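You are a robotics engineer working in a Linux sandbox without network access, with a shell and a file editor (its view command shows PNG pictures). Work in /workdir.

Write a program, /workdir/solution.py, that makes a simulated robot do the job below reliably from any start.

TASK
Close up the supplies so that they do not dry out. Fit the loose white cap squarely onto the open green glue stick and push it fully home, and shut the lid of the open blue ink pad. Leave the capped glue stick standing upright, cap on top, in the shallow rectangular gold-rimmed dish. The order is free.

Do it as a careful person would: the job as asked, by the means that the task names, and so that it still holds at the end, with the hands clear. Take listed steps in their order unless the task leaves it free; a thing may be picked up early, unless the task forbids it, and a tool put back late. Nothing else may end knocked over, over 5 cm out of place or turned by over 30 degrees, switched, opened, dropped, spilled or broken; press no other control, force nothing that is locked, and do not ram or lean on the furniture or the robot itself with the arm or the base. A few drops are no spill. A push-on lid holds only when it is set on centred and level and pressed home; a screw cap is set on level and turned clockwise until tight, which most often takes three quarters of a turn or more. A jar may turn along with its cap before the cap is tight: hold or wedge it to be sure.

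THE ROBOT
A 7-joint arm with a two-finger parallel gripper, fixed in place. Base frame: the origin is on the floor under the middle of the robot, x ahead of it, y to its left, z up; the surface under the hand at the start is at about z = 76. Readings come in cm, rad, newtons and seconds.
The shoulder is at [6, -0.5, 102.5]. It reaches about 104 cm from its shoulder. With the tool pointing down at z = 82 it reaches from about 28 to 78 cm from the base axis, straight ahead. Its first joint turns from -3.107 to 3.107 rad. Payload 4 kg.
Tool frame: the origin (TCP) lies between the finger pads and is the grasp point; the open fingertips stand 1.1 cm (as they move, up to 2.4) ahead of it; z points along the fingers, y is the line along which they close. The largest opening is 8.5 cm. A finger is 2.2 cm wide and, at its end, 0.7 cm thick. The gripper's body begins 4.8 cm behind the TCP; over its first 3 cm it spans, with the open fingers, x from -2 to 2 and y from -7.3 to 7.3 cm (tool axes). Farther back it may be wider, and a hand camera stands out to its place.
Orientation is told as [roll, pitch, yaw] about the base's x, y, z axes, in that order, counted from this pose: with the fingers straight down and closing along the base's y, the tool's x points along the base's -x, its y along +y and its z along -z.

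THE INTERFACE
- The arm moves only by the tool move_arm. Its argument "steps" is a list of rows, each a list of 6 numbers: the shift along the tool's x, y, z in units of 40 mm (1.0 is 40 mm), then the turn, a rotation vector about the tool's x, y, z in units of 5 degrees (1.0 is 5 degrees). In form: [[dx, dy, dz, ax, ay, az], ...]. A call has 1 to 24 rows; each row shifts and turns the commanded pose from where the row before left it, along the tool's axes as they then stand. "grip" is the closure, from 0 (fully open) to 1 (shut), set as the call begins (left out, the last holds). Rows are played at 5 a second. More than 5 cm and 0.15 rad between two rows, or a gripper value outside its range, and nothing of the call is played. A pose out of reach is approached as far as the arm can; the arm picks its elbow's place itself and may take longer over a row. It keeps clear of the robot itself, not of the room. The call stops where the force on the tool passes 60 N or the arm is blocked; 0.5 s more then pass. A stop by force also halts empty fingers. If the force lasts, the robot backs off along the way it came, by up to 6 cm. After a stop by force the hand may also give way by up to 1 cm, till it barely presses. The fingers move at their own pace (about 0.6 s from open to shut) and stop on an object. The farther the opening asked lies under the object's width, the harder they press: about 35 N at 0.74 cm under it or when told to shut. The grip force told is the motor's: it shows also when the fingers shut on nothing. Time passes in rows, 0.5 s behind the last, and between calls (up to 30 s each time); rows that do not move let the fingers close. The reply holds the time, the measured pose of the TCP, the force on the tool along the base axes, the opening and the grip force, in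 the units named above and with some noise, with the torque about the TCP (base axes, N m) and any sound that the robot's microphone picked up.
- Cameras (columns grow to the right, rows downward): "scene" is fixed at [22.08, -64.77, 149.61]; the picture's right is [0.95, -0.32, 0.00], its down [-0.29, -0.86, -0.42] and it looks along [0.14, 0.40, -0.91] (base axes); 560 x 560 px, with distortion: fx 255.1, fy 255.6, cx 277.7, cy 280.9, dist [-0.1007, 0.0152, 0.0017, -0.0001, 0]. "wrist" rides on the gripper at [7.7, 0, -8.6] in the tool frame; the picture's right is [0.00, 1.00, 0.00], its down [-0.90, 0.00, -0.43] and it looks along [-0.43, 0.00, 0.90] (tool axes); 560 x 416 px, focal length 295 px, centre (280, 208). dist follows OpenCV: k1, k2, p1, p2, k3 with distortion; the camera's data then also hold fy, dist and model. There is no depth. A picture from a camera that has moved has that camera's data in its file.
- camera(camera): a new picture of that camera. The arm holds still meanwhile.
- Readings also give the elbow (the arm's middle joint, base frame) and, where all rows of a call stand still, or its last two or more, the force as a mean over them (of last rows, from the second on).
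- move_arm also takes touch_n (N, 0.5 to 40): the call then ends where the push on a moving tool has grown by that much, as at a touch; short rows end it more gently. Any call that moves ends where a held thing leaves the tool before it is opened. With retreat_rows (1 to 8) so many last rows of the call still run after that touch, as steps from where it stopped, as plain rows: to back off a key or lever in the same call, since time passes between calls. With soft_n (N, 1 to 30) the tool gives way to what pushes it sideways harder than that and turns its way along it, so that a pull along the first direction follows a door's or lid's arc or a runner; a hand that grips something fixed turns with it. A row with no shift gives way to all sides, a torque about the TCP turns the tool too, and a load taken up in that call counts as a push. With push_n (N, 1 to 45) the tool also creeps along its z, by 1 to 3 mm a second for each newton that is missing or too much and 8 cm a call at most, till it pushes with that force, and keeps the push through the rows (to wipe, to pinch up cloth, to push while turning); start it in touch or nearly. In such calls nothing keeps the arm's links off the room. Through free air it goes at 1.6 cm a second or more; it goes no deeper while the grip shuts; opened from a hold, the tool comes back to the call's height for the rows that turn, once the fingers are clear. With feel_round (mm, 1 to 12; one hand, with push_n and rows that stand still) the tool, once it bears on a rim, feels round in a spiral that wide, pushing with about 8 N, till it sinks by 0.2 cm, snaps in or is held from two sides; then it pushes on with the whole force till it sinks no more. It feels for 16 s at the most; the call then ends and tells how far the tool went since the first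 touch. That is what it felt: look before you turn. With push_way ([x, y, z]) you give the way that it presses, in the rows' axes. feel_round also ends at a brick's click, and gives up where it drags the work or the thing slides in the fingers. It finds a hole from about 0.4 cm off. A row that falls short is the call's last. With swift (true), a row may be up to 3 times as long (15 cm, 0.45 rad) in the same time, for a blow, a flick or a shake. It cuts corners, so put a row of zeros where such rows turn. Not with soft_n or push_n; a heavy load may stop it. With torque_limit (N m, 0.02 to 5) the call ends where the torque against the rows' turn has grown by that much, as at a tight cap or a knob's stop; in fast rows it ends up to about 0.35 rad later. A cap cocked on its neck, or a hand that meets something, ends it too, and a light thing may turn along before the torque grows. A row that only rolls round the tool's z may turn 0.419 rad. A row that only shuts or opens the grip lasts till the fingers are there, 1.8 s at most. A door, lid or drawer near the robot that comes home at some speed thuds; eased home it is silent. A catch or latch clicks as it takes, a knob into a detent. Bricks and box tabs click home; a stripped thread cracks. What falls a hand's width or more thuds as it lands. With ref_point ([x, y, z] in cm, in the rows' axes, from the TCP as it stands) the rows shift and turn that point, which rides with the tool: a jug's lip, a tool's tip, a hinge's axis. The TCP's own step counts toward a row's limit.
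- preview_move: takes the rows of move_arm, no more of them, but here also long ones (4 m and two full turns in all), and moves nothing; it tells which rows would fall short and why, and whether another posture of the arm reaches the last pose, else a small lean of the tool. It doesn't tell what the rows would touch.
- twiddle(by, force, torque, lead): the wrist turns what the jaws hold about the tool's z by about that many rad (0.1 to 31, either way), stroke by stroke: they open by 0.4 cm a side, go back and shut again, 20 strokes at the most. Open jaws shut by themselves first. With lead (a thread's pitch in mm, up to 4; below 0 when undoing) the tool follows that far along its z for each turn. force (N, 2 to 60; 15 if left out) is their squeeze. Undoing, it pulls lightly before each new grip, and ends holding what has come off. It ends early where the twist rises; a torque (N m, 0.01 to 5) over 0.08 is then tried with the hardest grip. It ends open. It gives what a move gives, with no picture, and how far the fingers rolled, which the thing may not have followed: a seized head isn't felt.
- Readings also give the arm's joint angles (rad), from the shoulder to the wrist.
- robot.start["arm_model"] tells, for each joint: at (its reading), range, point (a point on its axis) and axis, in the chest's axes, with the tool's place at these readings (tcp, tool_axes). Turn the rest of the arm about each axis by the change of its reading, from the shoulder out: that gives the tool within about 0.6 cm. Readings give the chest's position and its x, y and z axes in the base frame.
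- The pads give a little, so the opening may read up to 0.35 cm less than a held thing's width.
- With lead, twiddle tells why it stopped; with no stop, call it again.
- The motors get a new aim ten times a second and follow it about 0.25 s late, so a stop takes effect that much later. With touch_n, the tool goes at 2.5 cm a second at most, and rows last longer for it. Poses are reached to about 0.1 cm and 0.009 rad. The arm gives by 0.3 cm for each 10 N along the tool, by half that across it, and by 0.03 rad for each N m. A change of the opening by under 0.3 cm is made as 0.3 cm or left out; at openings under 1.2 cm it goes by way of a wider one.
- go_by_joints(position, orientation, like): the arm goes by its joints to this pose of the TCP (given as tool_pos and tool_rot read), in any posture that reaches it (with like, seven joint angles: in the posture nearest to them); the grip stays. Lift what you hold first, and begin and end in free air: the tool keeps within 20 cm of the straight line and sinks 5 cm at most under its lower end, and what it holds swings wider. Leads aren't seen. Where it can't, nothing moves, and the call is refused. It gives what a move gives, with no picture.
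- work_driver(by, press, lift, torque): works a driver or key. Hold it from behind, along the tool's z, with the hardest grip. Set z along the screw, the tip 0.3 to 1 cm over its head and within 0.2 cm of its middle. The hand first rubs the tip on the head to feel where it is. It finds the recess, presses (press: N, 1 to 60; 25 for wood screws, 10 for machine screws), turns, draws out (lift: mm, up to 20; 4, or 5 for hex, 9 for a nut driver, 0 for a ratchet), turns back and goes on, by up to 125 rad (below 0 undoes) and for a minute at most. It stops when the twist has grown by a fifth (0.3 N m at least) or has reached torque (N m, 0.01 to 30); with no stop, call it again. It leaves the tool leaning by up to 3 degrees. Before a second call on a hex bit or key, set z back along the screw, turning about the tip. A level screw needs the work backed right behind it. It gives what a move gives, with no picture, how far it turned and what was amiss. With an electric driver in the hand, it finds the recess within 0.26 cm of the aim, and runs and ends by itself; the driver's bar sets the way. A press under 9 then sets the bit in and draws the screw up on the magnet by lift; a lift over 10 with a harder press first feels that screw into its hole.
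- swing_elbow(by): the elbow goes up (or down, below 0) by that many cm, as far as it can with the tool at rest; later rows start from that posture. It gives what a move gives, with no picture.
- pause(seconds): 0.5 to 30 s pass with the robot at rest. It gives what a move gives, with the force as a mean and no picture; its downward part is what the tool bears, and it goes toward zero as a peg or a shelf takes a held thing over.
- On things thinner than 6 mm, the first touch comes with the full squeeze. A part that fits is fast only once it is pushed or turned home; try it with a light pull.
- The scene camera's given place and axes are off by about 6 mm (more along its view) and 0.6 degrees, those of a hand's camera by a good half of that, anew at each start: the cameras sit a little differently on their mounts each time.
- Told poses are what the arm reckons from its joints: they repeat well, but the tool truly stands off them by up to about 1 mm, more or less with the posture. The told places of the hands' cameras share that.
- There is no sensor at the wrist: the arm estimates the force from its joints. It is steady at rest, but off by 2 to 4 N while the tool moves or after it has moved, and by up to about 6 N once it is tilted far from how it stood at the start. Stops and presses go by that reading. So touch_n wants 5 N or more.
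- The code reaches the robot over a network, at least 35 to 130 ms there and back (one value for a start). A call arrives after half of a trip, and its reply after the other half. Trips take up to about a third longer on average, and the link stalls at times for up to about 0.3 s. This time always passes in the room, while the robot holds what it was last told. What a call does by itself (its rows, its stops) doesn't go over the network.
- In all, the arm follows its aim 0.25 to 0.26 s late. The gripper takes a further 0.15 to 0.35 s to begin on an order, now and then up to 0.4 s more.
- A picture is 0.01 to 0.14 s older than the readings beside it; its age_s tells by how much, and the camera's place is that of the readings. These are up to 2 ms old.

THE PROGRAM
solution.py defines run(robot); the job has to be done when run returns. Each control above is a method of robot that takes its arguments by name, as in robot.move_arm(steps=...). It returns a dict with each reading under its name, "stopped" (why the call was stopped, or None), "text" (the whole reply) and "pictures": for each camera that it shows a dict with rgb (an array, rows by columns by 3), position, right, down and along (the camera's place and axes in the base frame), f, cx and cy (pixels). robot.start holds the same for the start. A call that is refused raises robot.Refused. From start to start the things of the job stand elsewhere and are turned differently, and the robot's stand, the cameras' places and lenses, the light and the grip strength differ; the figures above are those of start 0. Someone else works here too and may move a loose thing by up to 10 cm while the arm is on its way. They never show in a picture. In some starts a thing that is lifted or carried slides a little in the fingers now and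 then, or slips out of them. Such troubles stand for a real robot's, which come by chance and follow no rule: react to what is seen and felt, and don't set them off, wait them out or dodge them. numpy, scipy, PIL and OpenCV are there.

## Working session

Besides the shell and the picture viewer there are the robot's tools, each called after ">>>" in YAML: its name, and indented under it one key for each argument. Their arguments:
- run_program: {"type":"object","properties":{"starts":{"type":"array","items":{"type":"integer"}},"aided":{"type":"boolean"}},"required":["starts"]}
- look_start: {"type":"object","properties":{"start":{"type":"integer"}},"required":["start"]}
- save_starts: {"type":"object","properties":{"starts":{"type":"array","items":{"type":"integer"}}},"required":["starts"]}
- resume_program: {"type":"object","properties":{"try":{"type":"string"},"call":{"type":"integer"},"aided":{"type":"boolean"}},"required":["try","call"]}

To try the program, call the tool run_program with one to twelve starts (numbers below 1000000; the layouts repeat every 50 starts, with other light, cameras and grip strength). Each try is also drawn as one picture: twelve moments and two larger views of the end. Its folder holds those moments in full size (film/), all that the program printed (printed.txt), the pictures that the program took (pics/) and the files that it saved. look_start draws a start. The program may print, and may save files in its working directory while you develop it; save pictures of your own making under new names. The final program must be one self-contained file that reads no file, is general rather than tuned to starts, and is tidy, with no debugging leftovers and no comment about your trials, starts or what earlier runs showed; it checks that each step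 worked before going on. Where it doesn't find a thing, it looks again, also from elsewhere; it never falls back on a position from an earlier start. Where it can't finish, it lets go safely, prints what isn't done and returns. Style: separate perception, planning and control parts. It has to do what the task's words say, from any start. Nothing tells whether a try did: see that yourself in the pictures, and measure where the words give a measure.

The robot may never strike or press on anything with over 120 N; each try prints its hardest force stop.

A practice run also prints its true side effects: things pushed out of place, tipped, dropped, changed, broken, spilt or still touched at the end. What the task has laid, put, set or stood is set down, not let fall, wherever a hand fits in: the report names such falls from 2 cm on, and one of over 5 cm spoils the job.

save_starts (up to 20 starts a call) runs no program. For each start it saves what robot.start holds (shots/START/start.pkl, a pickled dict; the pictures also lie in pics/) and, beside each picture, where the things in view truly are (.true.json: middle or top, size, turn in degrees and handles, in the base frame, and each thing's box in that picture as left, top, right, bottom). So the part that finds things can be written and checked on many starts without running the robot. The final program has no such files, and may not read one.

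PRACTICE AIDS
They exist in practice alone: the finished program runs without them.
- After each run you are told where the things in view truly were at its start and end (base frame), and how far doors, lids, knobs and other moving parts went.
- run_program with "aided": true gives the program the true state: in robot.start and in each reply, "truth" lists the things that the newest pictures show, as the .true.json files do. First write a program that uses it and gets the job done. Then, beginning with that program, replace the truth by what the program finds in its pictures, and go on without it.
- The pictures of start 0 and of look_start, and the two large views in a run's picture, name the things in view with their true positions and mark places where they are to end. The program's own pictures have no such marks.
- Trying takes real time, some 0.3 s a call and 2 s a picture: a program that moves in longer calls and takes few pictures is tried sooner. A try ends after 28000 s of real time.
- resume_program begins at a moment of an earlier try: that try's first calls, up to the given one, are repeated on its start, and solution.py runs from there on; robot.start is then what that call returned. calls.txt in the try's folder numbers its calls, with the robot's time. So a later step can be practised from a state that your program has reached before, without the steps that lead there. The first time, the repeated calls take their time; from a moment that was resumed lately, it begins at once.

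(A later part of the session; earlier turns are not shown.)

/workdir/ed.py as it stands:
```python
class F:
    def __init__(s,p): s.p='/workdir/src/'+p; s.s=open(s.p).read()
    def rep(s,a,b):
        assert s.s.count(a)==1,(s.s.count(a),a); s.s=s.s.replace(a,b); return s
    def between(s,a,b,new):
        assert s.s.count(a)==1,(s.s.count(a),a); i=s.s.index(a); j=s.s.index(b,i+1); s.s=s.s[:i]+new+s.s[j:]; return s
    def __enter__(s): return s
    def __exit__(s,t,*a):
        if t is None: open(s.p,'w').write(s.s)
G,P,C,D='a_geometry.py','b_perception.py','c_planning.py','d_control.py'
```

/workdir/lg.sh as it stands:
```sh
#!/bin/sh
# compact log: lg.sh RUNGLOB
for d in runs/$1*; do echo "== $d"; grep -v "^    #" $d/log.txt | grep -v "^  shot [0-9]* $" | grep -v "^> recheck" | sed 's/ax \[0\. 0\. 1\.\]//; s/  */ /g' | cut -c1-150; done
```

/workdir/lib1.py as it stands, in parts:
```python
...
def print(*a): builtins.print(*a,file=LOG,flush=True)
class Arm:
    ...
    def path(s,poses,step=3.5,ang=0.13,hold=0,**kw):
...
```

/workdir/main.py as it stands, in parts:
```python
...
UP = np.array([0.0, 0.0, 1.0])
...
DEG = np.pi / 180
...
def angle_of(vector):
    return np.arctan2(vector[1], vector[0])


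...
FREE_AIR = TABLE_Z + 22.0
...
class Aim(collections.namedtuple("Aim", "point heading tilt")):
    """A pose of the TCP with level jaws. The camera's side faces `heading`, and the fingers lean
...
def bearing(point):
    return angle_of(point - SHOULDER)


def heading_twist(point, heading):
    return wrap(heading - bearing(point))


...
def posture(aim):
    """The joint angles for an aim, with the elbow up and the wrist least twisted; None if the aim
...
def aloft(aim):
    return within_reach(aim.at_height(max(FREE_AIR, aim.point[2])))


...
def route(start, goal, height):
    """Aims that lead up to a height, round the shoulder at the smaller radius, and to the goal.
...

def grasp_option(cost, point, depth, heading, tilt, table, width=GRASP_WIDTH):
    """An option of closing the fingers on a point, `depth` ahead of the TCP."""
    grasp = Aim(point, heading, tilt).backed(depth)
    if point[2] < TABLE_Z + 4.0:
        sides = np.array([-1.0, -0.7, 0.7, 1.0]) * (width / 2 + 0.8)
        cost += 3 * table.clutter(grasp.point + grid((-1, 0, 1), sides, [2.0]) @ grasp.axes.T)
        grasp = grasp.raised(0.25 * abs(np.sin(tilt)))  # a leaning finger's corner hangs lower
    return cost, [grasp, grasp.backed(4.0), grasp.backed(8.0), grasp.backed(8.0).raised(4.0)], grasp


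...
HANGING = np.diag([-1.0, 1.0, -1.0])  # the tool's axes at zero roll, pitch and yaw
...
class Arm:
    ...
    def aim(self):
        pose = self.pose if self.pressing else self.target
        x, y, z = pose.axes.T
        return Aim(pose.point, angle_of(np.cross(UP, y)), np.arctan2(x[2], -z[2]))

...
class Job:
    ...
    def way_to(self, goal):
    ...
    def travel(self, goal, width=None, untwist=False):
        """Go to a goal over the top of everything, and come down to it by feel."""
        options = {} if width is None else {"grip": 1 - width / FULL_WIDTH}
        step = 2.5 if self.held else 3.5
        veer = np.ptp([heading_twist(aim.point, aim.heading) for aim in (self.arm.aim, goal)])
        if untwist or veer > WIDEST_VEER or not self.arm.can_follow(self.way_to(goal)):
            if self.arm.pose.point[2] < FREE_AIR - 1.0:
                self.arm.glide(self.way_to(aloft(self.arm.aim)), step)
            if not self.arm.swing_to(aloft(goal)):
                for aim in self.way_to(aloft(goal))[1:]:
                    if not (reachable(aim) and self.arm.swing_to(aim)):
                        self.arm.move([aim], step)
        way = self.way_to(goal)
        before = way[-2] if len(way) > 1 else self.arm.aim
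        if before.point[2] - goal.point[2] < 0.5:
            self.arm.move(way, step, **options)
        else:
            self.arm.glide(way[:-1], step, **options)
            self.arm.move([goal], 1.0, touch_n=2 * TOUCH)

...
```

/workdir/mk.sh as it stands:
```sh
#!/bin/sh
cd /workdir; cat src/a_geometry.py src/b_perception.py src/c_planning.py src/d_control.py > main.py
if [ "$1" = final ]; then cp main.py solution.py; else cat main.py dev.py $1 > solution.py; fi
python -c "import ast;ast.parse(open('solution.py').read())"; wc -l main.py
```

```bash
cd /workdir; ./lg.sh 041_start341 | grep -v "^> locate\|^> examine" | head -150; grep -c REFUSED runs/041*/log.txt; python elb.py 041
```

```text
== runs/041_start341
> survey
 note dish dish q0.65 mid [ 35.19 -86.1 77.95] TRUE [35.2, -85.9, 77.1] tilt 0
 note pad openpad q0.66 mid [ 67.34 -38.76 80.02] TRUE [68.6, -37.5, 76.7] tilt 0
 note stick open q0.57 mid [ 72.44 -29.26 80.15] TRUE [72.3, -29.2, 80.1] tilt 0
 note cap cap q0.64 mid [ 55.89 -30.41 77.35] TRUE [55.9, -30.4, 77.3] tilt 0
> shut_lid
 note pad openpad q0.58 mid [ 67.32 -38.74 80.02] TRUE [68.6, -37.5, 76.7] tilt 0
 note pad openpad q0.49 mid [ 67.29 -38.76 80.02] TRUE [68.6, -37.5, 76.7] tilt 0
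> check_lid
 note pad shutpad q0.80 mid [ 68.59 -37.55 77.67] TRUE [68.7, -37.5, 76.7] tilt 0
 note stick open q0.58 mid [ 72.38 -29.22 80.15] TRUE [72.3, -29.2, 80.1] tilt 0
> pick stick
 note stick open q0.50 mid [ 72.3 -29.21 80.15] TRUE [72.3, -29.2, 80.1] tilt 0
 note stick open q0.53 mid [ 72.33 -29.21 80.15] TRUE [72.3, -29.2, 80.1] tilt 0
> lower_onto
 shot 10 held open q0.67 mid [ 61.91 -29.74 79.17] ax [-0.71 -0.71 -0.01] SLID TRUE [61.6, -30.1, 79.5] tilt 89
 shot 11 held open q0.63 mid [ 61.26 -30.45 79.39] ax [-0.71 -0.71 -0.01] TRUE [60.9, -30.9, 79.7] tilt 89
< lower_onto True
> let_go
> free_hand
 note stick open q0.80 mid [ 60.99 -30.78 77.15] ax [-0.71 -0.7 -0. ] TRUE [61.0, -30.8, 77.2] tilt 90
> stand_up stick
> pick stick
 note stick open q0.66 mid [ 60.9 -30.8 77.15] ax [-0.7 -0.71 -0. ] TRUE [61.0, -30.8, 77.2] tilt 90
 note stick open q0.57 mid [ 60.92 -30.84 77.15] ax [-0.7 -0.71 -0. ] TRUE [61.0, -30.8, 77.2] tilt 90
> lower_onto
 shot 17 held open q0.61 mid [ 56.01 -39.97 79.38] ax [-0.63 -0.78 0. ] TRUE [56.1, -39.9, 79.5] tilt 90
< lower_onto True
> let_go
 note stick open q0.82 mid [ 56.08 -39.85 77.12] ax [-0.63 -0.78 0. ] TRUE [56.1, -39.9, 77.2] tilt 90
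> stand_up stick
> pick stick
 note stick open q0.69 mid [ 56.22 -39.7 77.12] ax [-0.63 -0.78 0. ] TRUE [56.1, -39.9, 77.2] tilt 90
 note stick open q0.63 mid [ 56.24 -39.7 77.12] ax [-0.63 -0.78 0. ] TRUE [56.1, -39.9, 77.2] tilt 90
> lower_onto
< lower_onto raised Setback('what was held has slipped out')
< stand_up raised Setback('what was held has slipped out')
> free_hand
 note stick open q0.81 mid [ 58.39 -39.54 77.16] ax [-0.61 -0.79 -0.01] TRUE [58.4, -39.6, 77.3] tilt 90
> stand_up stick
> pick stick
 note stick open q0.65 mid [ 58.54 -39.37 77.16] ax [-0.61 -0.79 -0.01] TRUE [58.4, -39.6, 77.3] tilt 90
 note stick open q0.61 mid [ 58.54 -39.38 77.16] ax [-0.61 -0.79 -0.01] TRUE [58.4, -39.6, 77.3] tilt 90
> lower_onto
< lower_onto raised Setback('what was held has slipped out')
< stand_up raised Setback('what was held has slipped out')
> free_hand
 note stick open q0.78 mid [ 56.97 -35.12 77.16] ax [-0.63 -0.78 -0.01] TRUE [56.9, -35.2, 77.3] tilt 90
> stand_up stick
> pick stick
 note stick open q0.61 mid [ 57.07 -34.97 77.16] ax [-0.63 -0.78 -0.01] TRUE [56.9, -35.2, 77.3] tilt 90
 note stick open q0.59 mid [ 57.11 -34.96 77.16] ax [-0.63 -0.77 -0.01] TRUE [56.9, -35.2, 77.3] tilt 90
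> lower_onto
< lower_onto raised Setback('what was held has slipped out')
< stand_up raised Setback('what was held has slipped out')
> free_hand
 note stick open q0.79 mid [ 59. -34.39 77.16] ax [-0.58 -0.81 0.01] TRUE [59.0, -34.5, 77.3] tilt 90
> stand_up stick
> pick stick
 note stick open q0.68 mid [ 58.97 -34.46 77.16] ax [-0.58 -0.81 0.01] TRUE [59.0, -34.5, 77.3] tilt 90
 note stick open q0.49 mid [ 58.9 -34.53 77.16] ax [-0.58 -0.81 0.01] TRUE [59.0, -34.5, 77.3] tilt 90
> lower_onto
< lower_onto raised Setback('what was held has slipped out')
< stand_up raised Setback('what was held has slipped out')
> free_hand
 note stick open q0.83 mid [ 58.44 -36.21 77.22] ax [-0.38 -0.92 0. ] TRUE [58.4, -36.3, 77.3] tilt 90
> stand_up stick
> pick stick
 note stick open q0.72 mid [ 58.43 -36.09 77.22] ax [-0.38 -0.92 0. ] TRUE [58.4, -36.3, 77.3] tilt 90
 note stick open q0.66 mid [ 58.47 -36.12 77.22] ax [-0.39 -0.92 0. ] TRUE [58.4, -36.3, 77.3] tilt 90
> lower_onto
 shot 38 held open q0.55 mid [ 53.99 -37.96 79.45] ax [-0.62 -0.79 -0. ] TRUE [53.9, -38.1, 79.5] tilt 90
< lower_onto True
> let_go
 note stick open q0.80 mid [ 53.97 -37.79 77.14] ax [-0.69 -0.73 0.02] TRUE [53.9, -37.8, 77.2] tilt 90
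> stand_up stick
> pick stick
 note stick open q0.65 mid [ 54.09 -37.66 77.14] ax [-0.69 -0.72 0.02] TRUE [53.9, -37.8, 77.2] tilt 90
 note stick open q0.63 mid [ 54.08 -37.67 77.14] ax [-0.69 -0.72 0.02] TRUE [53.9, -37.8, 77.2] tilt 90
> lower_onto
 shot 43 held open q0.70 mid [ 54.63 -38.07 82.11] ax [ 0.06 -0.01 1. ] SLID TRUE [54.4, -38.0, 82.5] tilt 2
 shot 44 held open q0.65 mid [ 54. -38.01 82.26] ax [ 0. -0. 1.] TRUE [53.8, -38.0, 82.7] tilt 1
 shot 45 held open q0.66 mid [ 53.97 -38.03 79.76] ax [ 0. -0. 1.] TRUE [53.7, -38.0, 80.2] tilt 1
< lower_onto True
> let_go
 note stick open q0.56 mid [ 53.84 -38. 80.15] TRUE [53.8, -38.0, 80.1] tilt 0
 note cap cap q0.91 mid [ 55.27 -30.19 77.35] TRUE [55.3, -30.2, 77.3] tilt 0
> fit_cap
> pick cap
 note cap cap q0.86 mid [ 55.26 -30.23 77.35] TRUE [55.3, -30.2, 77.3] tilt 0
 note cap cap q0.88 mid [ 55.25 -30.22 77.35] TRUE [55.3, -30.2, 77.3] tilt 0
> hover_over_stick
 shot 51 held cap q0.65 mid [ 52.8 -37.33 88.02] ax [-0. -0. 1.] TRUE [52.8, -37.4, 88.0] tilt 0
 note stick open q0.53 mid [ 53.82 -37.97 80.15] TRUE [53.8, -38.0, 80.1] tilt 0
> centre_cap
 shot 52 held cap q0.52 mid [ 53.72 -38.02 86.36] ax [-0. -0. 1.] TRUE [53.7, -38.0, 86.4] tilt 0
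 note stick open q0.86 mid [ 53.8 -37.98 80.15] TRUE [53.8, -38.0, 80.1] tilt 0
> press_home
 shot 53 held cap q0.63 mid [ 53.43 -38.55 86.29] ax [-0. -0. 1.] TRUE [53.5, -38.6, 86.3] tilt 1
< press_home True
> lower_onto
 shot 54 held capped q0.70 mid [ 53.73 -38.03 82.95] ax [-0. -0. 1.] TRUE [53.7, -38.0, 82.5] tilt 0
 shot 55 held capped q0.68 mid [ 53.74 -38.04 80.66] ax [-0. -0. 1.] TRUE [53.8, -38.1, 80.2] tilt 0
< lower_onto True
> let_go
 note stick capped q0.69 mid [ 53.69 -38.06 80.68] TRUE [53.7, -38.0, 80.1] tilt 0
> carry_to_dish
> pick stick
 note stick capped q0.62 mid [ 53.69 -38. 80.68] TRUE [53.7, -38.0, 80.1] tilt 0
 note stick capped q0.56 mid [ 53.71 -37.98 80.68] TRUE [53.7, -38.0, 80.1] tilt 0
 shot 59 held capped q0.70 mid [ 28.34 -66.96 88.05] ax [ 0. -0. 1.] TRUE [28.3, -66.9, 87.5] tilt 0
 note dish dish q0.63 mid [ 35.14 -85.92 77.95] TRUE [35.2, -85.9, 77.1] tilt 0
> lower_onto
 shot 60 held capped q0.65 mid [ 34.16 -86.7 83.45] ax [ 0. -0. 1.] TRUE [34.1, -86.7, 82.9] tilt 0
 shot 61 held capped q0.60 mid [ 34.14 -86.74 81.34] TRUE [34.1, -86.7, 80.8] tilt 0
< lower_onto True
> let_go
 note stick capped q0.63 mid [ 34.03 -86.63 81.27] TRUE [34.1, -86.6, 80.8] tilt 0
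 note dish dish q0.62 mid [ 35.17 -85.9 77.95] TRUE [35.2, -85.9, 77.1] tilt 0
> reshut_lid
> check_lid
 note pad shutpad q0.85 mid [ 68.57 -37.47 77.68] TRUE [68.7, -37.5, 76.7] tilt 0
> check_lid
 note pad shutpad q0.86 mid [ 68.62 -37.56 77.67] TRUE [68.7, -37.6, 76.7] tilt 0
runs/041_start300/log.txt:1
runs/041_start321/log.txt:2
runs/041_start341/log.txt:0
runs/041_start349/log.txt:5
955 fk err [0.35577846 0.80575006]
0 5 826 [0.  0.3 2.3 4.3]
5 15 6 [-0.5  0.5  1.   1.1]
15 25 2 [0.4 0.6 0.6 0.6]
25 35 7 [1.6 2.1 2.1 2.1]
after joints [0.3 0.4 0.6 0.6]
all [0.3 1.5 4.  8.2]
('041_start349', 170, 'move', '> examine') [ 2.  0. 44.] [-6.  0. 45.] [-0.37 -0.31  0.36  2.14  0.39  0.54 -0.38]
('041_start349', 339, 'move', '> locate dish') [ 0.  0. 60.] [ 4.  0. 60.] [-1.06  0.78  0.22  1.94  0.16 -0.63 -0.26]
('041_start300', 60, 'move', '> examine') [ 0.  1. 46.] [-4.  1. 12.] [-1.06  0.48 -0.31  1.62  0.19  0.85 -0.14]
('041_start349', 265, 'move', '> lower_onto') [ -0. -31.  65.] [ -4. -31.  65.] [-0.14  1.01 -0.15  2.04  2.18  1.18 -2.98]
('041_start349', 157, 'move', '> examine') [-2.  0. 45.] [-5. -0. 60.] [-1.36  0.71 -0.25  2.22 -0.12 -0.83  0.22]
('041_start300', 246, 'move', '> locate dish') [ 0.  0. 60.] [ 3.  0. 60.] [-1.15  0.77  0.16  1.94  0.13 -0.62 -0.2 ]
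('041_start341', 328, 'move', '> locate dish') [ 0. -0. 60.] [ 3.  0. 60.] [-1.15  0.77  0.15  1.92  0.12 -0.59 -0.18]
('041_start349', 10, 'move', '> survey') [-2.  0. 30.] [-4.  0. 30.] [-0.01 -0.12  0.79  2.04  0.18  0.67 -0.16]
('041_start321', 259, 'move', '> locate dish') [ 0.  0. 60.] [ 3. -0. 60.] [-1.16  0.84  0.14  1.72  0.11 -0.47 -0.2 ]
('041_start349', 256, 'move', '> lower_onto') [  1. -31.  47.] [  3. -30.  56.] [ 0.05  0.51  0.19  1.94  1.63  0.59 -2.26]
('041_start349', 32, 'move', '> check_lid') [-1. 29. 35.] [-3.  0. 45.] [-0.79  0.36 -0.29  2.12 -0.7  -0.16  0.74]
('041_start300', 31, 'move', '> check_lid') [-1. 29. 35.] [-3. -0. 45.] [-0.82  0.34 -0.3   2.14 -0.7  -0.15  0.74]
```

```bash
cd /workdir; for r in 341 300 349; do echo == $r; grep -B9 "lower_onto raised" runs/041_start$r/log.txt | cut -c1-230 | sed 's/ q \[.*\] t / t /'; done
```

```text
== 341
> recheck stick
  shot 21 
  note stick open q0.63 mid [ 56.24 -39.7   77.12] ax [-0.63 -0.78  0.  ] TRUE [56.1, -39.9, 77.2] tilt 90
    #121 move n=7 {'touch_n': 8.0} [55.9, -40.22, 78.74] F [-0.5, -0.9, 0.7] w 5.08 0.0 t 289.6   
    #122 move n=1 {'grip': 0.8} [55.9, -40.22, 78.75] F [-0.6, -0.7, 0.8] w 2.48 20.4 t 291.0   
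    #123 move n=2  [55.9, -40.22, 78.75] F [-0.6, -0.9, 0.9] w 2.48 20.0 t 292.0   
> lower_onto
    #124 move n=10  [55.82, -40.15, 87.77] F [0.6, 0.5, 0.0] w 1.6 0.0 t 293.7 stopped in row 4: the held thing left the tool; the commande  {'stopped in row 4': 'the held thing left 
    #125 move n=3  [55.83, -40.15, 87.77] F [0.4, 0.4, -0.3] w 1.6 0.0 t 294.9   
< lower_onto raised Setback('what was held has slipped out')
--
> recheck stick
  shot 25 
  note stick open q0.61 mid [ 58.54 -39.38  77.16] ax [-0.61 -0.79 -0.01] TRUE [58.4, -39.6, 77.3] tilt 90
    #145 move n=6 {'touch_n': 8.0} [58.03, -39.9, 78.67] F [-0.5, -0.3, -0.3] w 5.08 0.0 t 337.0   
    #146 move n=1 {'grip': 0.8} [58.02, -39.9, 78.7] F [-0.5, -0.2, -0.2] w 2.48 20.3 t 338.2   
    #147 move n=2  [58.03, -39.9, 78.7] F [-0.6, -0.2, -0.4] w 2.48 20.8 t 339.2   
> lower_onto
    #148 move n=10  [58.11, -39.9, 89.51] F [-0.4, 0.5, -1.1] w 1.6 0.1 t 341.0 stopped in row 5: the held thing left the tool; the commande  {'stopped in row 5': 'the held thing lef
    #149 move n=3  [58.12, -39.91, 89.5] F [-0.8, 0.3, -1.1] w 1.6 0.0 t 342.2   
< lower_onto raised Setback('what was held has slipped out')
--
> recheck stick
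  shot 29 
  note stick open q0.59 mid [ 57.11 -34.96  77.16] ax [-0.63 -0.77 -0.01] TRUE [56.9, -35.2, 77.3] tilt 90
    #167 move n=7 {'touch_n': 8.0} [56.71, -35.37, 78.8] F [0.0, -1.2, 2.3] w 5.08 0.0 t 383.6   
    #168 move n=1 {'grip': 0.8} [56.71, -35.37, 78.83] F [0.1, -1.1, 2.2] w 2.48 20.3 t 385.0   
    #169 move n=2  [56.71, -35.37, 78.83] F [0.1, -1.1, 2.2] w 2.48 19.8 t 386.0   
> lower_onto
    #170 move n=10  [56.7, -35.46, 88.6] F [-0.6, -0.5, -0.6] w 1.6 0.2 t 387.4 stopped in row 5: the held thing left the tool; the commande thud {'stopped in row 5': 'the held thing 
    #171 move n=3  [56.69, -35.46, 88.62] F [-0.8, -0.4, -0.9] w 1.6 0.1 t 388.6   
< lower_onto raised Setback('what was held has slipped out')
--
> recheck stick
  shot 33 
  note stick open q0.49 mid [ 58.9  -34.53  77.16] ax [-0.58 -0.81  0.01] TRUE [59.0, -34.5, 77.3] tilt 90
    #189 move n=7 {'touch_n': 8.0} [57.44, -36.49, 78.81] F [-1.0, 1.1, 2.5] w 5.08 0.0 t 431.3   
    #190 move n=1 {'grip': 0.8} [57.43, -36.49, 78.82] F [-1.1, 1.2, 2.3] w 2.48 20.8 t 433.1   
    #191 move n=2  [57.43, -36.49, 78.82] F [-1.0, 1.3, 2.5] w 2.48 20.7 t 434.1   
> lower_onto
    #192 move n=10  [57.46, -36.59, 90.88] F [-1.5, 0.0, 0.3] w 1.55 0.1 t 435.9 stopped in row 6: the held thing left the tool; the commande  {'stopped in row 6': 'the held thing lef
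    #193 move n=3  [57.46, -36.58, 90.87] F [-1.3, 0.0, 0.2] w 1.55 0.0 t 437.1   
< lower_onto raised Setback('what was held has slipped out')
== 300
    #45 move n=1 {'grip': 0.8} [64.01, -24.14, 81.21] F [-0.4, -0.1, -0.6] w 2.48 19.0 t 118.3   
    #46 move n=2  [64.01, -24.14, 81.21] F [-0.1, -0.1, -0.8] w 2.48 19.0 t 119.3   
> lower_onto
    #47 move n=9  [63.97, -24.13, 98.03] F [-1.1, 0.4, -1.8] w 2.48 19.6 t 121.8   
    #48 go_b n=0  [61.06, -30.66, 98.04] F [-1.0, 0.5, -0.5] w 2.48 19.4 t 130.8   
    #49 move n=2  [61.06, -30.69, 98.02] F [-1.0, 0.3, -0.5] w 2.48 19.7 t 131.7   
    #50 move n=2  [61.06, -30.69, 98.02] F [-1.0, 0.4, -0.5] w 2.48 19.3 t 132.7   
    #51 move n=20 {'touch_n': 12.0} [61.05, -30.63, 96.33] F [0.2, 0.5, -0.1] w 1.4 0.0 t 133.8 stopped in row 2: the held thing left the tool; the commande thud {'stopped in row 2': 't
    #52 move n=3  [61.05, -30.63, 96.34] F [-0.7, -0.3, -0.7] w 1.67 0.1 t 134.9   
< lower_onto raised Setback('what was held has slipped out')
--
  note stick open q0.58 mid [ 45.17 -43.46  77.35] ax [ 0.98  0.21 -0.02] TRUE [45.3, -43.4, 77.3] tilt 90
    #92 move n=7 {'touch_n': 8.0} [47.68, -43.15, 79.53] F [0.2, -0.4, 1.6] w 5.12 0.0 t 214.5 stopped in row 7: the force on the tool changed by as much a  {'stopped in row 7': "the f
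    #93 move n=3  [47.68, -43.15, 79.53] F [-0.1, -0.3, 2.3] w 5.12 0.5 t 215.6   
    #94 move n=3  [47.67, -43.13, 79.94] F [0.3, 0.2, 0.0] w 5.08 0.0 t 216.8   
    #95 move n=1 {'grip': 0.8} [47.68, -43.13, 79.96] F [0.5, 0.1, 0.1] w 2.33 19.2 t 218.5   
    #96 move n=2  [47.68, -43.14, 79.96] F [0.4, 0.2, -0.1] w 2.33 19.3 t 219.5   
> lower_onto
    #98 move n=12  [48.79, -42.21, 85.77] F [0.3, -0.1, 1.2] w 1.71 0.0 t 220.9 stopped in row 4: the held thing left the tool; the commande  {'stopped in row 4': 'the held thing left 
    #99 move n=3  [48.79, -42.21, 85.78] F [-0.4, 0.1, 0.1] w 1.71 0.0 t 222.1   
< lower_onto raised Setback('what was held has slipped out')
== 349
> recheck stick
  shot 38 
  note stick open q0.60 mid [ 62.   -25.86  77.13] ax [-0.42 -0.91 -0.  ] TRUE [61.8, -26.2, 77.2] tilt 90
    #192 move n=6 {'touch_n': 8.0} [61.78, -26.37, 78.76] F [0.8, -1.2, 1.1] w 5.08 0.0 t 458.8   
    #193 move n=1 {'grip': 0.8} [61.78, -26.37, 78.76] F [0.7, -1.1, 1.4] w 2.48 34.5 t 460.6   
    #194 move n=2  [61.78, -26.37, 78.76] F [0.6, -1.1, 1.2] w 2.48 33.7 t 461.6   
> lower_onto
    #195 move n=10  [61.76, -26.36, 88.39] F [0.8, -1.6, 0.5] w 1.67 0.1 t 463.3 stopped in row 5: the held thing left the tool; the commande  {'stopped in row 5': 'the held thing le
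    #196 move n=3  [61.76, -26.36, 88.38] F [0.9, -1.6, 0.6] w 1.67 0.0 t 464.6   
< lower_onto raised Setback('what was held has slipped out')
```

```bash
cd /workdir; for r in 349 321 300; do echo == $r; grep -B1 -A5 "REFUSED" runs/041_start$r/log.txt | cut -c1-330 | sed 's/ F \[[^]]*\]//' ; done | head -90; grep -h "fell short" runs/041*/log.txt | head
```

```text
== 349
    #48 move n=9  [60.52, -25.43, 97.96] w 2.48 33.8 q [-0.43, 0.43, 0.02, 2.18, 0.01, -0.52, -0.02] t 122.0   
  REFUSED go_by_joints it found no way there; nothing moved {'position': [60.75, -28.36, 98.0], 'orientation': [0.0, -0.52, -2.36], 'like': [-0.26, 1.06, 0.0, 0.47, 0.47, 1.87, 1.13]}
    #49 go_b n=0  [60.6, -26.17, 97.96] w 2.48 34.3 q [-0.48, 0.4, -0.03, 1.81, 0.03, 0.27, -0.01] t 125.2   
    #50 move n=2  [60.62, -26.15, 97.99] w 2.48 33.5 q [-0.48, 0.4, -0.03, 1.81, 0.03, 0.27, -0.01] t 126.3   
    #51 go_b n=0  [60.64, -26.87, 97.97] w 2.48 34.3 q [-0.47, 0.58, -0.02, 1.31, 0.01, 0.99, -0.0] t 129.1   
    #52 move n=2  [60.65, -26.87, 98.01] w 2.48 34.6 q [-0.47, 0.58, -0.02, 1.31, 0.01, 0.98, -0.0] t 130.2   
    #53 go_b n=0  [60.72, -27.6, 97.91] w 2.48 34.1 q [-0.44, 0.91, -0.01, 0.65, 0.08, 1.69, 0.6] t 133.0   
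--
    #239 move n=10  [69.09, -19.73, 98.09] w 2.48 34.4 q [-0.27, 0.62, -0.06, 1.29, 0.25, 0.85, 2.64] t 573.1   
  REFUSED go_by_joints it found no way there; nothing moved {'position': [61.08, -24.7, 98.0], 'orientation': [0.0, 1.14, 2.18], 'like': [-0.04, 0.57, 0.0, 2.03, -1.23, -0.87, 0.57]}
    #240 go_b n=0  [68.3, -20.41, 97.95] w 2.48 34.7 q [-0.2, 0.8, 0.03, 0.9, 0.22, 1.32, 2.02] t 576.0   
    #241 move n=2  [68.31, -20.41, 97.99] w 2.48 34.1 q [-0.2, 0.8, 0.02, 0.9, 0.22, 1.32, 2.02] t 577.0   
    #242 go_b n=0  [67.41, -20.94, 98.03] w 2.48 34.0 q [-0.28, 0.93, 0.01, 0.6, 0.1, 1.62, 1.45] t 579.5   
    #243 move n=2  [67.4, -20.94, 98.03] w 2.48 33.8 q [-0.28, 0.93, 0.01, 0.6, 0.1, 1.62, 1.45] t 580.6   
    #244 go_b n=0  [66.52, -21.43, 98.1] w 2.48 34.2 q [-0.35, 0.85, 0.01, 0.75, -0.04, 1.5, 0.84] t 583.1   
--
    #255 move n=2  [62.57, -23.79, 98.01] w 2.48 33.4 q [-0.1, 0.49, 0.04, 1.8, 1.23, 0.58, -1.79] t 601.0   
  REFUSED go_by_joints it found no way there; nothing moved {'position': [61.8, -24.24, 98.0], 'orientation': [0.0, 0.98, 2.2], 'like': [-0.08, 0.51, 0.0, 1.93, -1.49, -0.69, 0.89]}
    #256 move n=4  [61.72, -24.21, 97.92] w 2.48 34.3 q [0.05, 0.51, 0.19, 1.94, 1.63, 0.59, -2.26] t 602.6   
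  REFUSED go_by_joints it found no way there; nothing moved {'position': [61.08, -24.7, 98.0], 'orientation': [-0.0, 1.14, 2.18], 'like': [-0.04, 0.57, 0.0, 2.03, -1.23, -0.87, 0.57]}
    #257 move n=4  [61.03, -24.64, 97.91] w 2.48 34.3 q [0.05, 0.57, 0.13, 2.03, 1.91, 0.8, -2.61] t 604.2   
  REFUSED go_by_joints it found no way there; nothing moved {'position': [61.08, -24.7, 98.0], 'orientation': [0.0, 1.14, 2.18], 'like': [-0.04, 0.57, 0.0, 2.03, -1.23, -0.87, 0.57]}
    #258 move n=3  [61.04, -24.64, 97.93] w 2.48 34.2 q [0.05, 0.57, 0.13, 2.03, 1.91, 0.8, -2.61] t 605.6   
    #259 move n=2  [61.04, -24.64, 97.93] w 2.48 33.8 q [0.05, 0.57, 0.13, 2.03, 1.91, 0.8, -2.61] t 606.6   
    #260 move n=17 {'touch_n': 12.0} [61.08, -24.64, 83.06] w 2.48 34.5 q [-0.06, 0.94, -0.01, 2.04, 2.16, 1.05, -2.99] t 613.6   
  shot 47 held open q0.59 mid [ 62.36 -26.48  81.91] ax [ 0.   -0.01  1.  ] SLID TRUE [62.1, -26.3, 82.3] tilt 0
    #263 move n=3  [60.74, -24.09, 83.48] w 2.48 33.9 q [-0.04, 0.93, -0.02, 2.05, 2.15, 1.05, -2.99] t 622.0   
== 321
    #50 move n=9  [57.65, -43.49, 97.91] w 2.52 23.7 q [-0.68, 0.62, 0.02, 2.06, -0.01, -0.76, -0.0] t 127.5   
  REFUSED go_by_joints it found no way there; nothing moved {'position': [59.94, -35.79, 98.0], 'orientation': [0.0, -0.35, -2.36], 'like': [-0.43, 1.05, 0.0, 0.41, 0.34, 1.8, 1.27]}
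    #51 go_b n=0  [58.23, -41.53, 97.98] w 2.52 23.5 q [-0.68, 0.5, -0.0, 1.78, 0.0, 0.04, -0.01] t 130.6   
    #52 move n=2  [58.28, -41.5, 97.96] w 2.52 23.4 q [-0.68, 0.5, -0.0, 1.78, 0.01, 0.04, -0.0] t 131.6   
    #53 go_b n=0  [58.87, -39.52, 97.97] w 2.52 22.6 q [-0.65, 0.6, -0.01, 1.34, 0.01, 0.78, -0.0] t 134.5   
    #54 move n=2  [58.87, -39.53, 97.98] w 2.52 23.3 q [-0.65, 0.6, -0.01, 1.34, 0.01, 0.77, -0.0] t 135.4   
    #55 go_b n=0  [59.35, -37.7, 97.97] w 2.52 23.1 q [-0.64, 0.9, -0.04, 0.66, 0.0, 1.55, 0.69] t 138.5   
--
    #165 move n=10  [53.69, -44.39, 97.95] w 2.49 23.3 q [-0.98, 1.01, 0.02, 0.55, -0.52, 1.7, -1.36] t 400.8   
  REFUSED go_by_joints it found no way there; nothing moved {'position': [52.52, -43.67, 98.0], 'orientation': [0.0, 1.07, 2.92], 'like': [-1.08, 0.59, 0.0, 1.89, 1.35, -0.75, -0.76]}
    #166 go_b n=0  [51.35, -42.28, 98.0] w 2.49 23.4 q [-0.85, 1.03, 0.06, 0.42, -0.28, 1.88, -0.89] t 402.9   
    #167 move n=2  [51.32, -42.3, 98.01] w 2.49 23.3 q [-0.85, 1.03, 0.06, 0.42, -0.28, 1.88, -0.89] t 403.9   
    #168 go_b n=0  [53.36, -44.14, 98.02] w 2.49 23.4 q [-0.76, 1.0, 0.02, 0.45, -0.04, 1.75, -0.35] t 406.2   
    #169 move n=2  [53.35, -44.16, 97.99] w 2.49 22.9 q [-0.76, 1.0, 0.02, 0.45, -0.04, 1.75, -0.36] t 407.2   
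    #170 go_b n=0  [53.17, -44.07, 98.05] w 2.49 23.2 q [-0.77, 0.75, -0.0, 0.96, -0.03, 1.27, 0.26] t 409.8   
== 300
    #158 move n=10  [56.48, -37.72, 98.05] w 2.48 19.4 q [-0.45, 0.9, -0.01, 0.76, 0.42, 1.57, 1.36] t 343.9   
  REFUSED go_by_joints it found no way there; nothing moved {'position': [52.42, -37.77, 98.0], 'orientation': [0.0, 1.15, 3.0], 'like': [-1.07, 0.57, 0.0, 2.05, 1.21, -0.89, -0.53]}
    #159 go_b n=0  [55.03, -37.71, 98.01] w 2.48 19.6 q [-0.71, 0.75, -0.02, 0.96, -0.08, 1.36, 0.94] t 346.2   
    #160 move n=2  [55.06, -37.7, 97.99] w 2.48 19.6 q [-0.71, 0.75, -0.02, 0.96, -0.08, 1.36, 0.94] t 347.2   
    #161 go_b n=0  [53.74, -37.74, 97.97] w 2.48 19.6 q [-0.88, 0.48, -0.01, 1.65, -0.71, 0.65, 1.24] t 350.0   
    #162 move n=2  [53.74, -37.75, 97.98] w 2.48 19.3 q [-0.88, 0.48, -0.01, 1.65, -0.71, 0.65, 1.24] t 351.0   
    #163 go_b n=0  [52.42, -37.73, 98.0] w 2.48 19.2 q [-1.08, 0.57, -0.02, 2.05, 1.21, -0.88, -0.53] t 361.6   
```

```bash
cd /workdir; sed -n '/#239 move/,/#268 /p' runs/041_start349/log.txt | cut -c1-250 | sed 's/ F \[[^]]*\]//'
```

```text
    #239 move n=10  [69.09, -19.73, 98.09] w 2.48 34.4 q [-0.27, 0.62, -0.06, 1.29, 0.25, 0.85, 2.64] t 573.1   
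  REFUSED go_by_joints it found no way there; nothing moved {'position': [61.08, -24.7, 98.0], 'orientation': [0.0, 1.14, 2.18], 'like': [-0.04, 0.57, 0.0, 2.03, -1.23, -0.87, 0.57]}
    #240 go_b n=0  [68.3, -20.41, 97.95] w 2.48 34.7 q [-0.2, 0.8, 0.03, 0.9, 0.22, 1.32, 2.02] t 576.0   
    #241 move n=2  [68.31, -20.41, 97.99] w 2.48 34.1 q [-0.2, 0.8, 0.02, 0.9, 0.22, 1.32, 2.02] t 577.0   
    #242 go_b n=0  [67.41, -20.94, 98.03] w 2.48 34.0 q [-0.28, 0.93, 0.01, 0.6, 0.1, 1.62, 1.45] t 579.5   
    #243 move n=2  [67.4, -20.94, 98.03] w 2.48 33.8 q [-0.28, 0.93, 0.01, 0.6, 0.1, 1.62, 1.45] t 580.6   
    #244 go_b n=0  [66.52, -21.43, 98.1] w 2.48 34.2 q [-0.35, 0.85, 0.01, 0.75, -0.04, 1.5, 0.84] t 583.1   
    #245 move n=2  [66.56, -21.39, 98.05] w 2.48 34.6 q [-0.35, 0.86, 0.01, 0.75, -0.04, 1.5, 0.84] t 584.2   
    #246 go_b n=0  [65.68, -21.94, 98.07] w 2.48 34.1 q [-0.36, 0.68, 0.02, 1.1, -0.05, 1.15, 0.18] t 586.9   
    #247 move n=2  [65.69, -21.9, 98.02] w 2.48 34.5 q [-0.36, 0.69, 0.02, 1.1, -0.05, 1.16, 0.18] t 587.9   
    #248 go_b n=0  [64.92, -22.34, 97.97] w 2.48 33.9 q [-0.24, 0.61, 0.03, 1.29, 0.23, 0.96, -0.74] t 591.4   
    #249 move n=2  [64.91, -22.35, 97.97] w 2.48 33.8 q [-0.24, 0.61, 0.03, 1.29, 0.23, 0.96, -0.74] t 592.4   
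    #250 go_b n=0  [64.11, -22.82, 98.05] w 2.48 33.8 q [-0.23, 0.54, -0.02, 1.48, 0.49, 0.77, -0.99] t 593.9   
    #251 move n=2  [64.09, -22.84, 98.02] w 2.48 34.0 q [-0.23, 0.54, -0.02, 1.48, 0.49, 0.77, -0.98] t 594.9   
    #252 go_b n=0  [63.32, -23.25, 97.98] w 2.48 33.9 q [-0.16, 0.5, 0.02, 1.65, 0.79, 0.62, -1.32] t 596.7   
    #253 move n=2  [63.33, -23.27, 97.99] w 2.48 34.1 q [-0.16, 0.5, 0.02, 1.65, 0.79, 0.63, -1.32] t 597.8   
    #254 go_b n=0  [62.58, -23.77, 98.04] w 2.48 34.4 q [-0.1, 0.49, 0.04, 1.8, 1.23, 0.58, -1.79] t 600.0   
    #255 move n=2  [62.57, -23.79, 98.01] w 2.48 33.4 q [-0.1, 0.49, 0.04, 1.8, 1.23, 0.58, -1.79] t 601.0   
  REFUSED go_by_joints it found no way there; nothing moved {'position': [61.8, -24.24, 98.0], 'orientation': [0.0, 0.98, 2.2], 'like': [-0.08, 0.51, 0.0, 1.93, -1.49, -0.69, 0.89]}
    #256 move n=4  [61.72, -24.21, 97.92] w 2.48 34.3 q [0.05, 0.51, 0.19, 1.94, 1.63, 0.59, -2.26] t 602.6   
  REFUSED go_by_joints it found no way there; nothing moved {'position': [61.08, -24.7, 98.0], 'orientation': [-0.0, 1.14, 2.18], 'like': [-0.04, 0.57, 0.0, 2.03, -1.23, -0.87, 0.57]}
    #257 move n=4  [61.03, -24.64, 97.91] w 2.48 34.3 q [0.05, 0.57, 0.13, 2.03, 1.91, 0.8, -2.61] t 604.2   
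  REFUSED go_by_joints it found no way there; nothing moved {'position': [61.08, -24.7, 98.0], 'orientation': [0.0, 1.14, 2.18], 'like': [-0.04, 0.57, 0.0, 2.03, -1.23, -0.87, 0.57]}
    #258 move n=3  [61.04, -24.64, 97.93] w 2.48 34.2 q [0.05, 0.57, 0.13, 2.03, 1.91, 0.8, -2.61] t 605.6   
    #259 move n=2  [61.04, -24.64, 97.93] w 2.48 33.8 q [0.05, 0.57, 0.13, 2.03, 1.91, 0.8, -2.61] t 606.6   
    #260 move n=17 {'touch_n': 12.0} [61.08, -24.64, 83.06] w 2.48 34.5 q [-0.06, 0.94, -0.01, 2.04, 2.16, 1.05, -2.99] t 613.6   
  shot 47 held open q0.59 mid [ 62.36 -26.48  81.91] ax [ 0.   -0.01  1.  ] SLID TRUE [62.1, -26.3, 82.3] tilt 0
    #263 move n=3  [60.74, -24.09, 83.48] w 2.48 33.9 q [-0.04, 0.93, -0.02, 2.05, 2.15, 1.05, -2.99] t 622.0   
  shot 48 held open q0.61 mid [ 62.02 -25.93  82.33] ax [ 0.   -0.01  1.  ] TRUE [61.8, -25.8, 82.7] tilt 0
    #265 move n=16 {'touch_n': 6.0} [60.76, -24.06, 80.91] w 2.48 34.7 q [-0.14, 1.01, -0.15, 2.04, 2.18, 1.18, -2.98] t 627.4 stopped in row 14: the force on the tool changed by as much   {'stopped in row 14': "the force on the t
    #266 move n=3  [60.76, -24.07, 80.91] w 2.48 33.8 q [-0.14, 1.01, -0.15, 2.03, 2.18, 1.18, -2.98] t 628.6   
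  shot 49 held open q0.63 mid [ 62.05 -25.91  79.77] ax [-0. -0.  1.] TRUE [61.8, -25.8, 80.2] tilt 0
< lower_onto True
> let_go
    #268 move n=1 {'grip': 0.61} [60.76, -24.06, 80.91] w 3.35 0.1 q [-0.14, 1.01, -0.15, 2.04, 2.18, 1.18, -2.98] t 632.1   
```

```bash
cd /workdir; export OMP_NUM_THREADS=1; cat > /tmp/e.py <<'E'
import sys; sys.path.insert(0,'/workdir')
from ed import *
with F(C) as f:
    f.rep('''def grasp_option(''','''def detour(start, goal):
    """Short legs through free air, on which the wrist first untwists, then bends, and twists last."""
    first, last = (aim._replace(heading=bearing(aim.point)) for aim in (start, goal))
    return route(first, last, FREE_AIR)[:-1] + [goal]


def grasp_option(''')
with F(D) as f:
    f.rep('for aim in self.way_to(aloft(goal))[1:]:','for aim in detour(self.arm.aim, aloft(goal)):')
E
python /tmp/e.py; ./mk.sh; cat > /tmp/t.py <<'E'
import sys; sys.path.insert(0,'/workdir')
from main import *
def A(p,rot):
    ax=Rotation.from_euler('xyz',rot).as_matrix()@HANGING; x,y,z=ax.T
    return Aim(np.array(p,float),angle_of(np.cross(UP,y)),np.arctan2(x[2],-z[2]))
g=A([61.08,-24.7,98],[0,1.14,2.18]); s=Aim(np.array([69.09,-19.73,98.09]),bearing(np.array([69.09,-19.73,98.09]))+150*DEG,0.)
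for a in [s]+detour(s,g): print(a.point.round(1),round(heading_twist(a.point,a.heading)/DEG),round(a.tilt/DEG),np.round(posture(a),2) if posture(a) else None)
g=A([60.75,-28.36,98],[0,-.52,-2.36]); s=Aim(np.array([60.52,-25.43,97.96]),bearing(np.array([60.52,-25.43,97.96])),60*DEG)
for a in [s]+detour(s,g): print(a.point.round(1),round(heading_twist(a.point,a.heading)/DEG),round(a.tilt/DEG),np.round(posture(a),2) if posture(a) else None)
E
python /tmp/t.py; cat sc_drop.py
```

```text
1759 main.py
[ 69.1 -19.7  98.1] 150 0 [-0.3   0.97  0.    0.5  -0.    1.67  2.62]
[ 69.1 -19.7  98.1] 0 0 [-0.3   0.97  0.    0.5  -0.    1.67  0.  ]
[ 64.8 -22.3  98. ] 0 33 [-0.36  0.47  0.    1.63 -0.    0.47  0.  ]
[ 61.1 -24.7  98. ] 0 65 [-0.42  0.49  0.    2.24  0.   -0.73  0.  ]
[ 61.1 -24.7  98. ] -31 65 [-0.04  0.57  0.    2.03 -1.23 -0.87  0.56]
[ 60.5 -25.4  98. ] 0 60 [-0.44  0.43  0.    2.19  0.   -0.53 -0.  ]
[ 60.5 -25.4  98. ] 0 60 [-0.44  0.43  0.    2.19  0.   -0.53  0.  ]
[ 60.6 -26.4  98. ] 0 30 [-0.45  0.44  0.    1.66 -0.    0.52  0.  ]
[ 60.7 -27.4  98. ] 0 0 [-0.46  0.79  0.    0.89 -0.    1.47  0.  ]
[ 48.3 -21.9  98. ] 0 -30 [-0.48  0.87  0.    0.86  0.    1.93  0.  ]
[ 60.8 -28.4  98. ] 72 -30 [-0.26  1.05  0.    0.46  0.47  1.87  1.13]

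# ---- practice scenario: let the held thing fall once ----
def scenario(spy):
    rng = np.random.default_rng(int(spy.start['pictures']['wrist']['rgb'].sum()))
    state = dict(armed=False, done=False, phase=PHASES[int(rng.integers(len(PHASES)))], share=rng.uniform(.25, .8))
    L('PLAN', state); builtins.print('drop in', state['phase'])
    f = getattr(Job, state['phase'])
    def g(self, *a):
        state['armed'] = True
        try: return f(self, *a)
        finally: state['armed'] = False
    setattr(Job, state['phase'], g)
    play = Arm.play
    def play2(self, rows, **o):
        if state['armed'] and not state['done'] and self.loaded and len(rows) >= 7 and 'touch_n' not in o:
            state['done'] = True; k = min(max(4, int(state['share'] * len(rows))), 23); L('DROP')
            play(self, rows[:k]); play(self, rows[k:k + 2], grip=0.6); play(self, [self.REST] * 3, grip=0.8)
            self.target = self.pose; return False
        return play(self, rows, **o)
    Arm.play = play2
```

```bash
cd /workdir; (echo; echo "PHASES=['fit_cap','carry_to_dish','carry_to_dish']"; cat sc_drop.py) > /tmp/s.py; ./mk.sh /tmp/s.py
```

```text
1759 main.py
```

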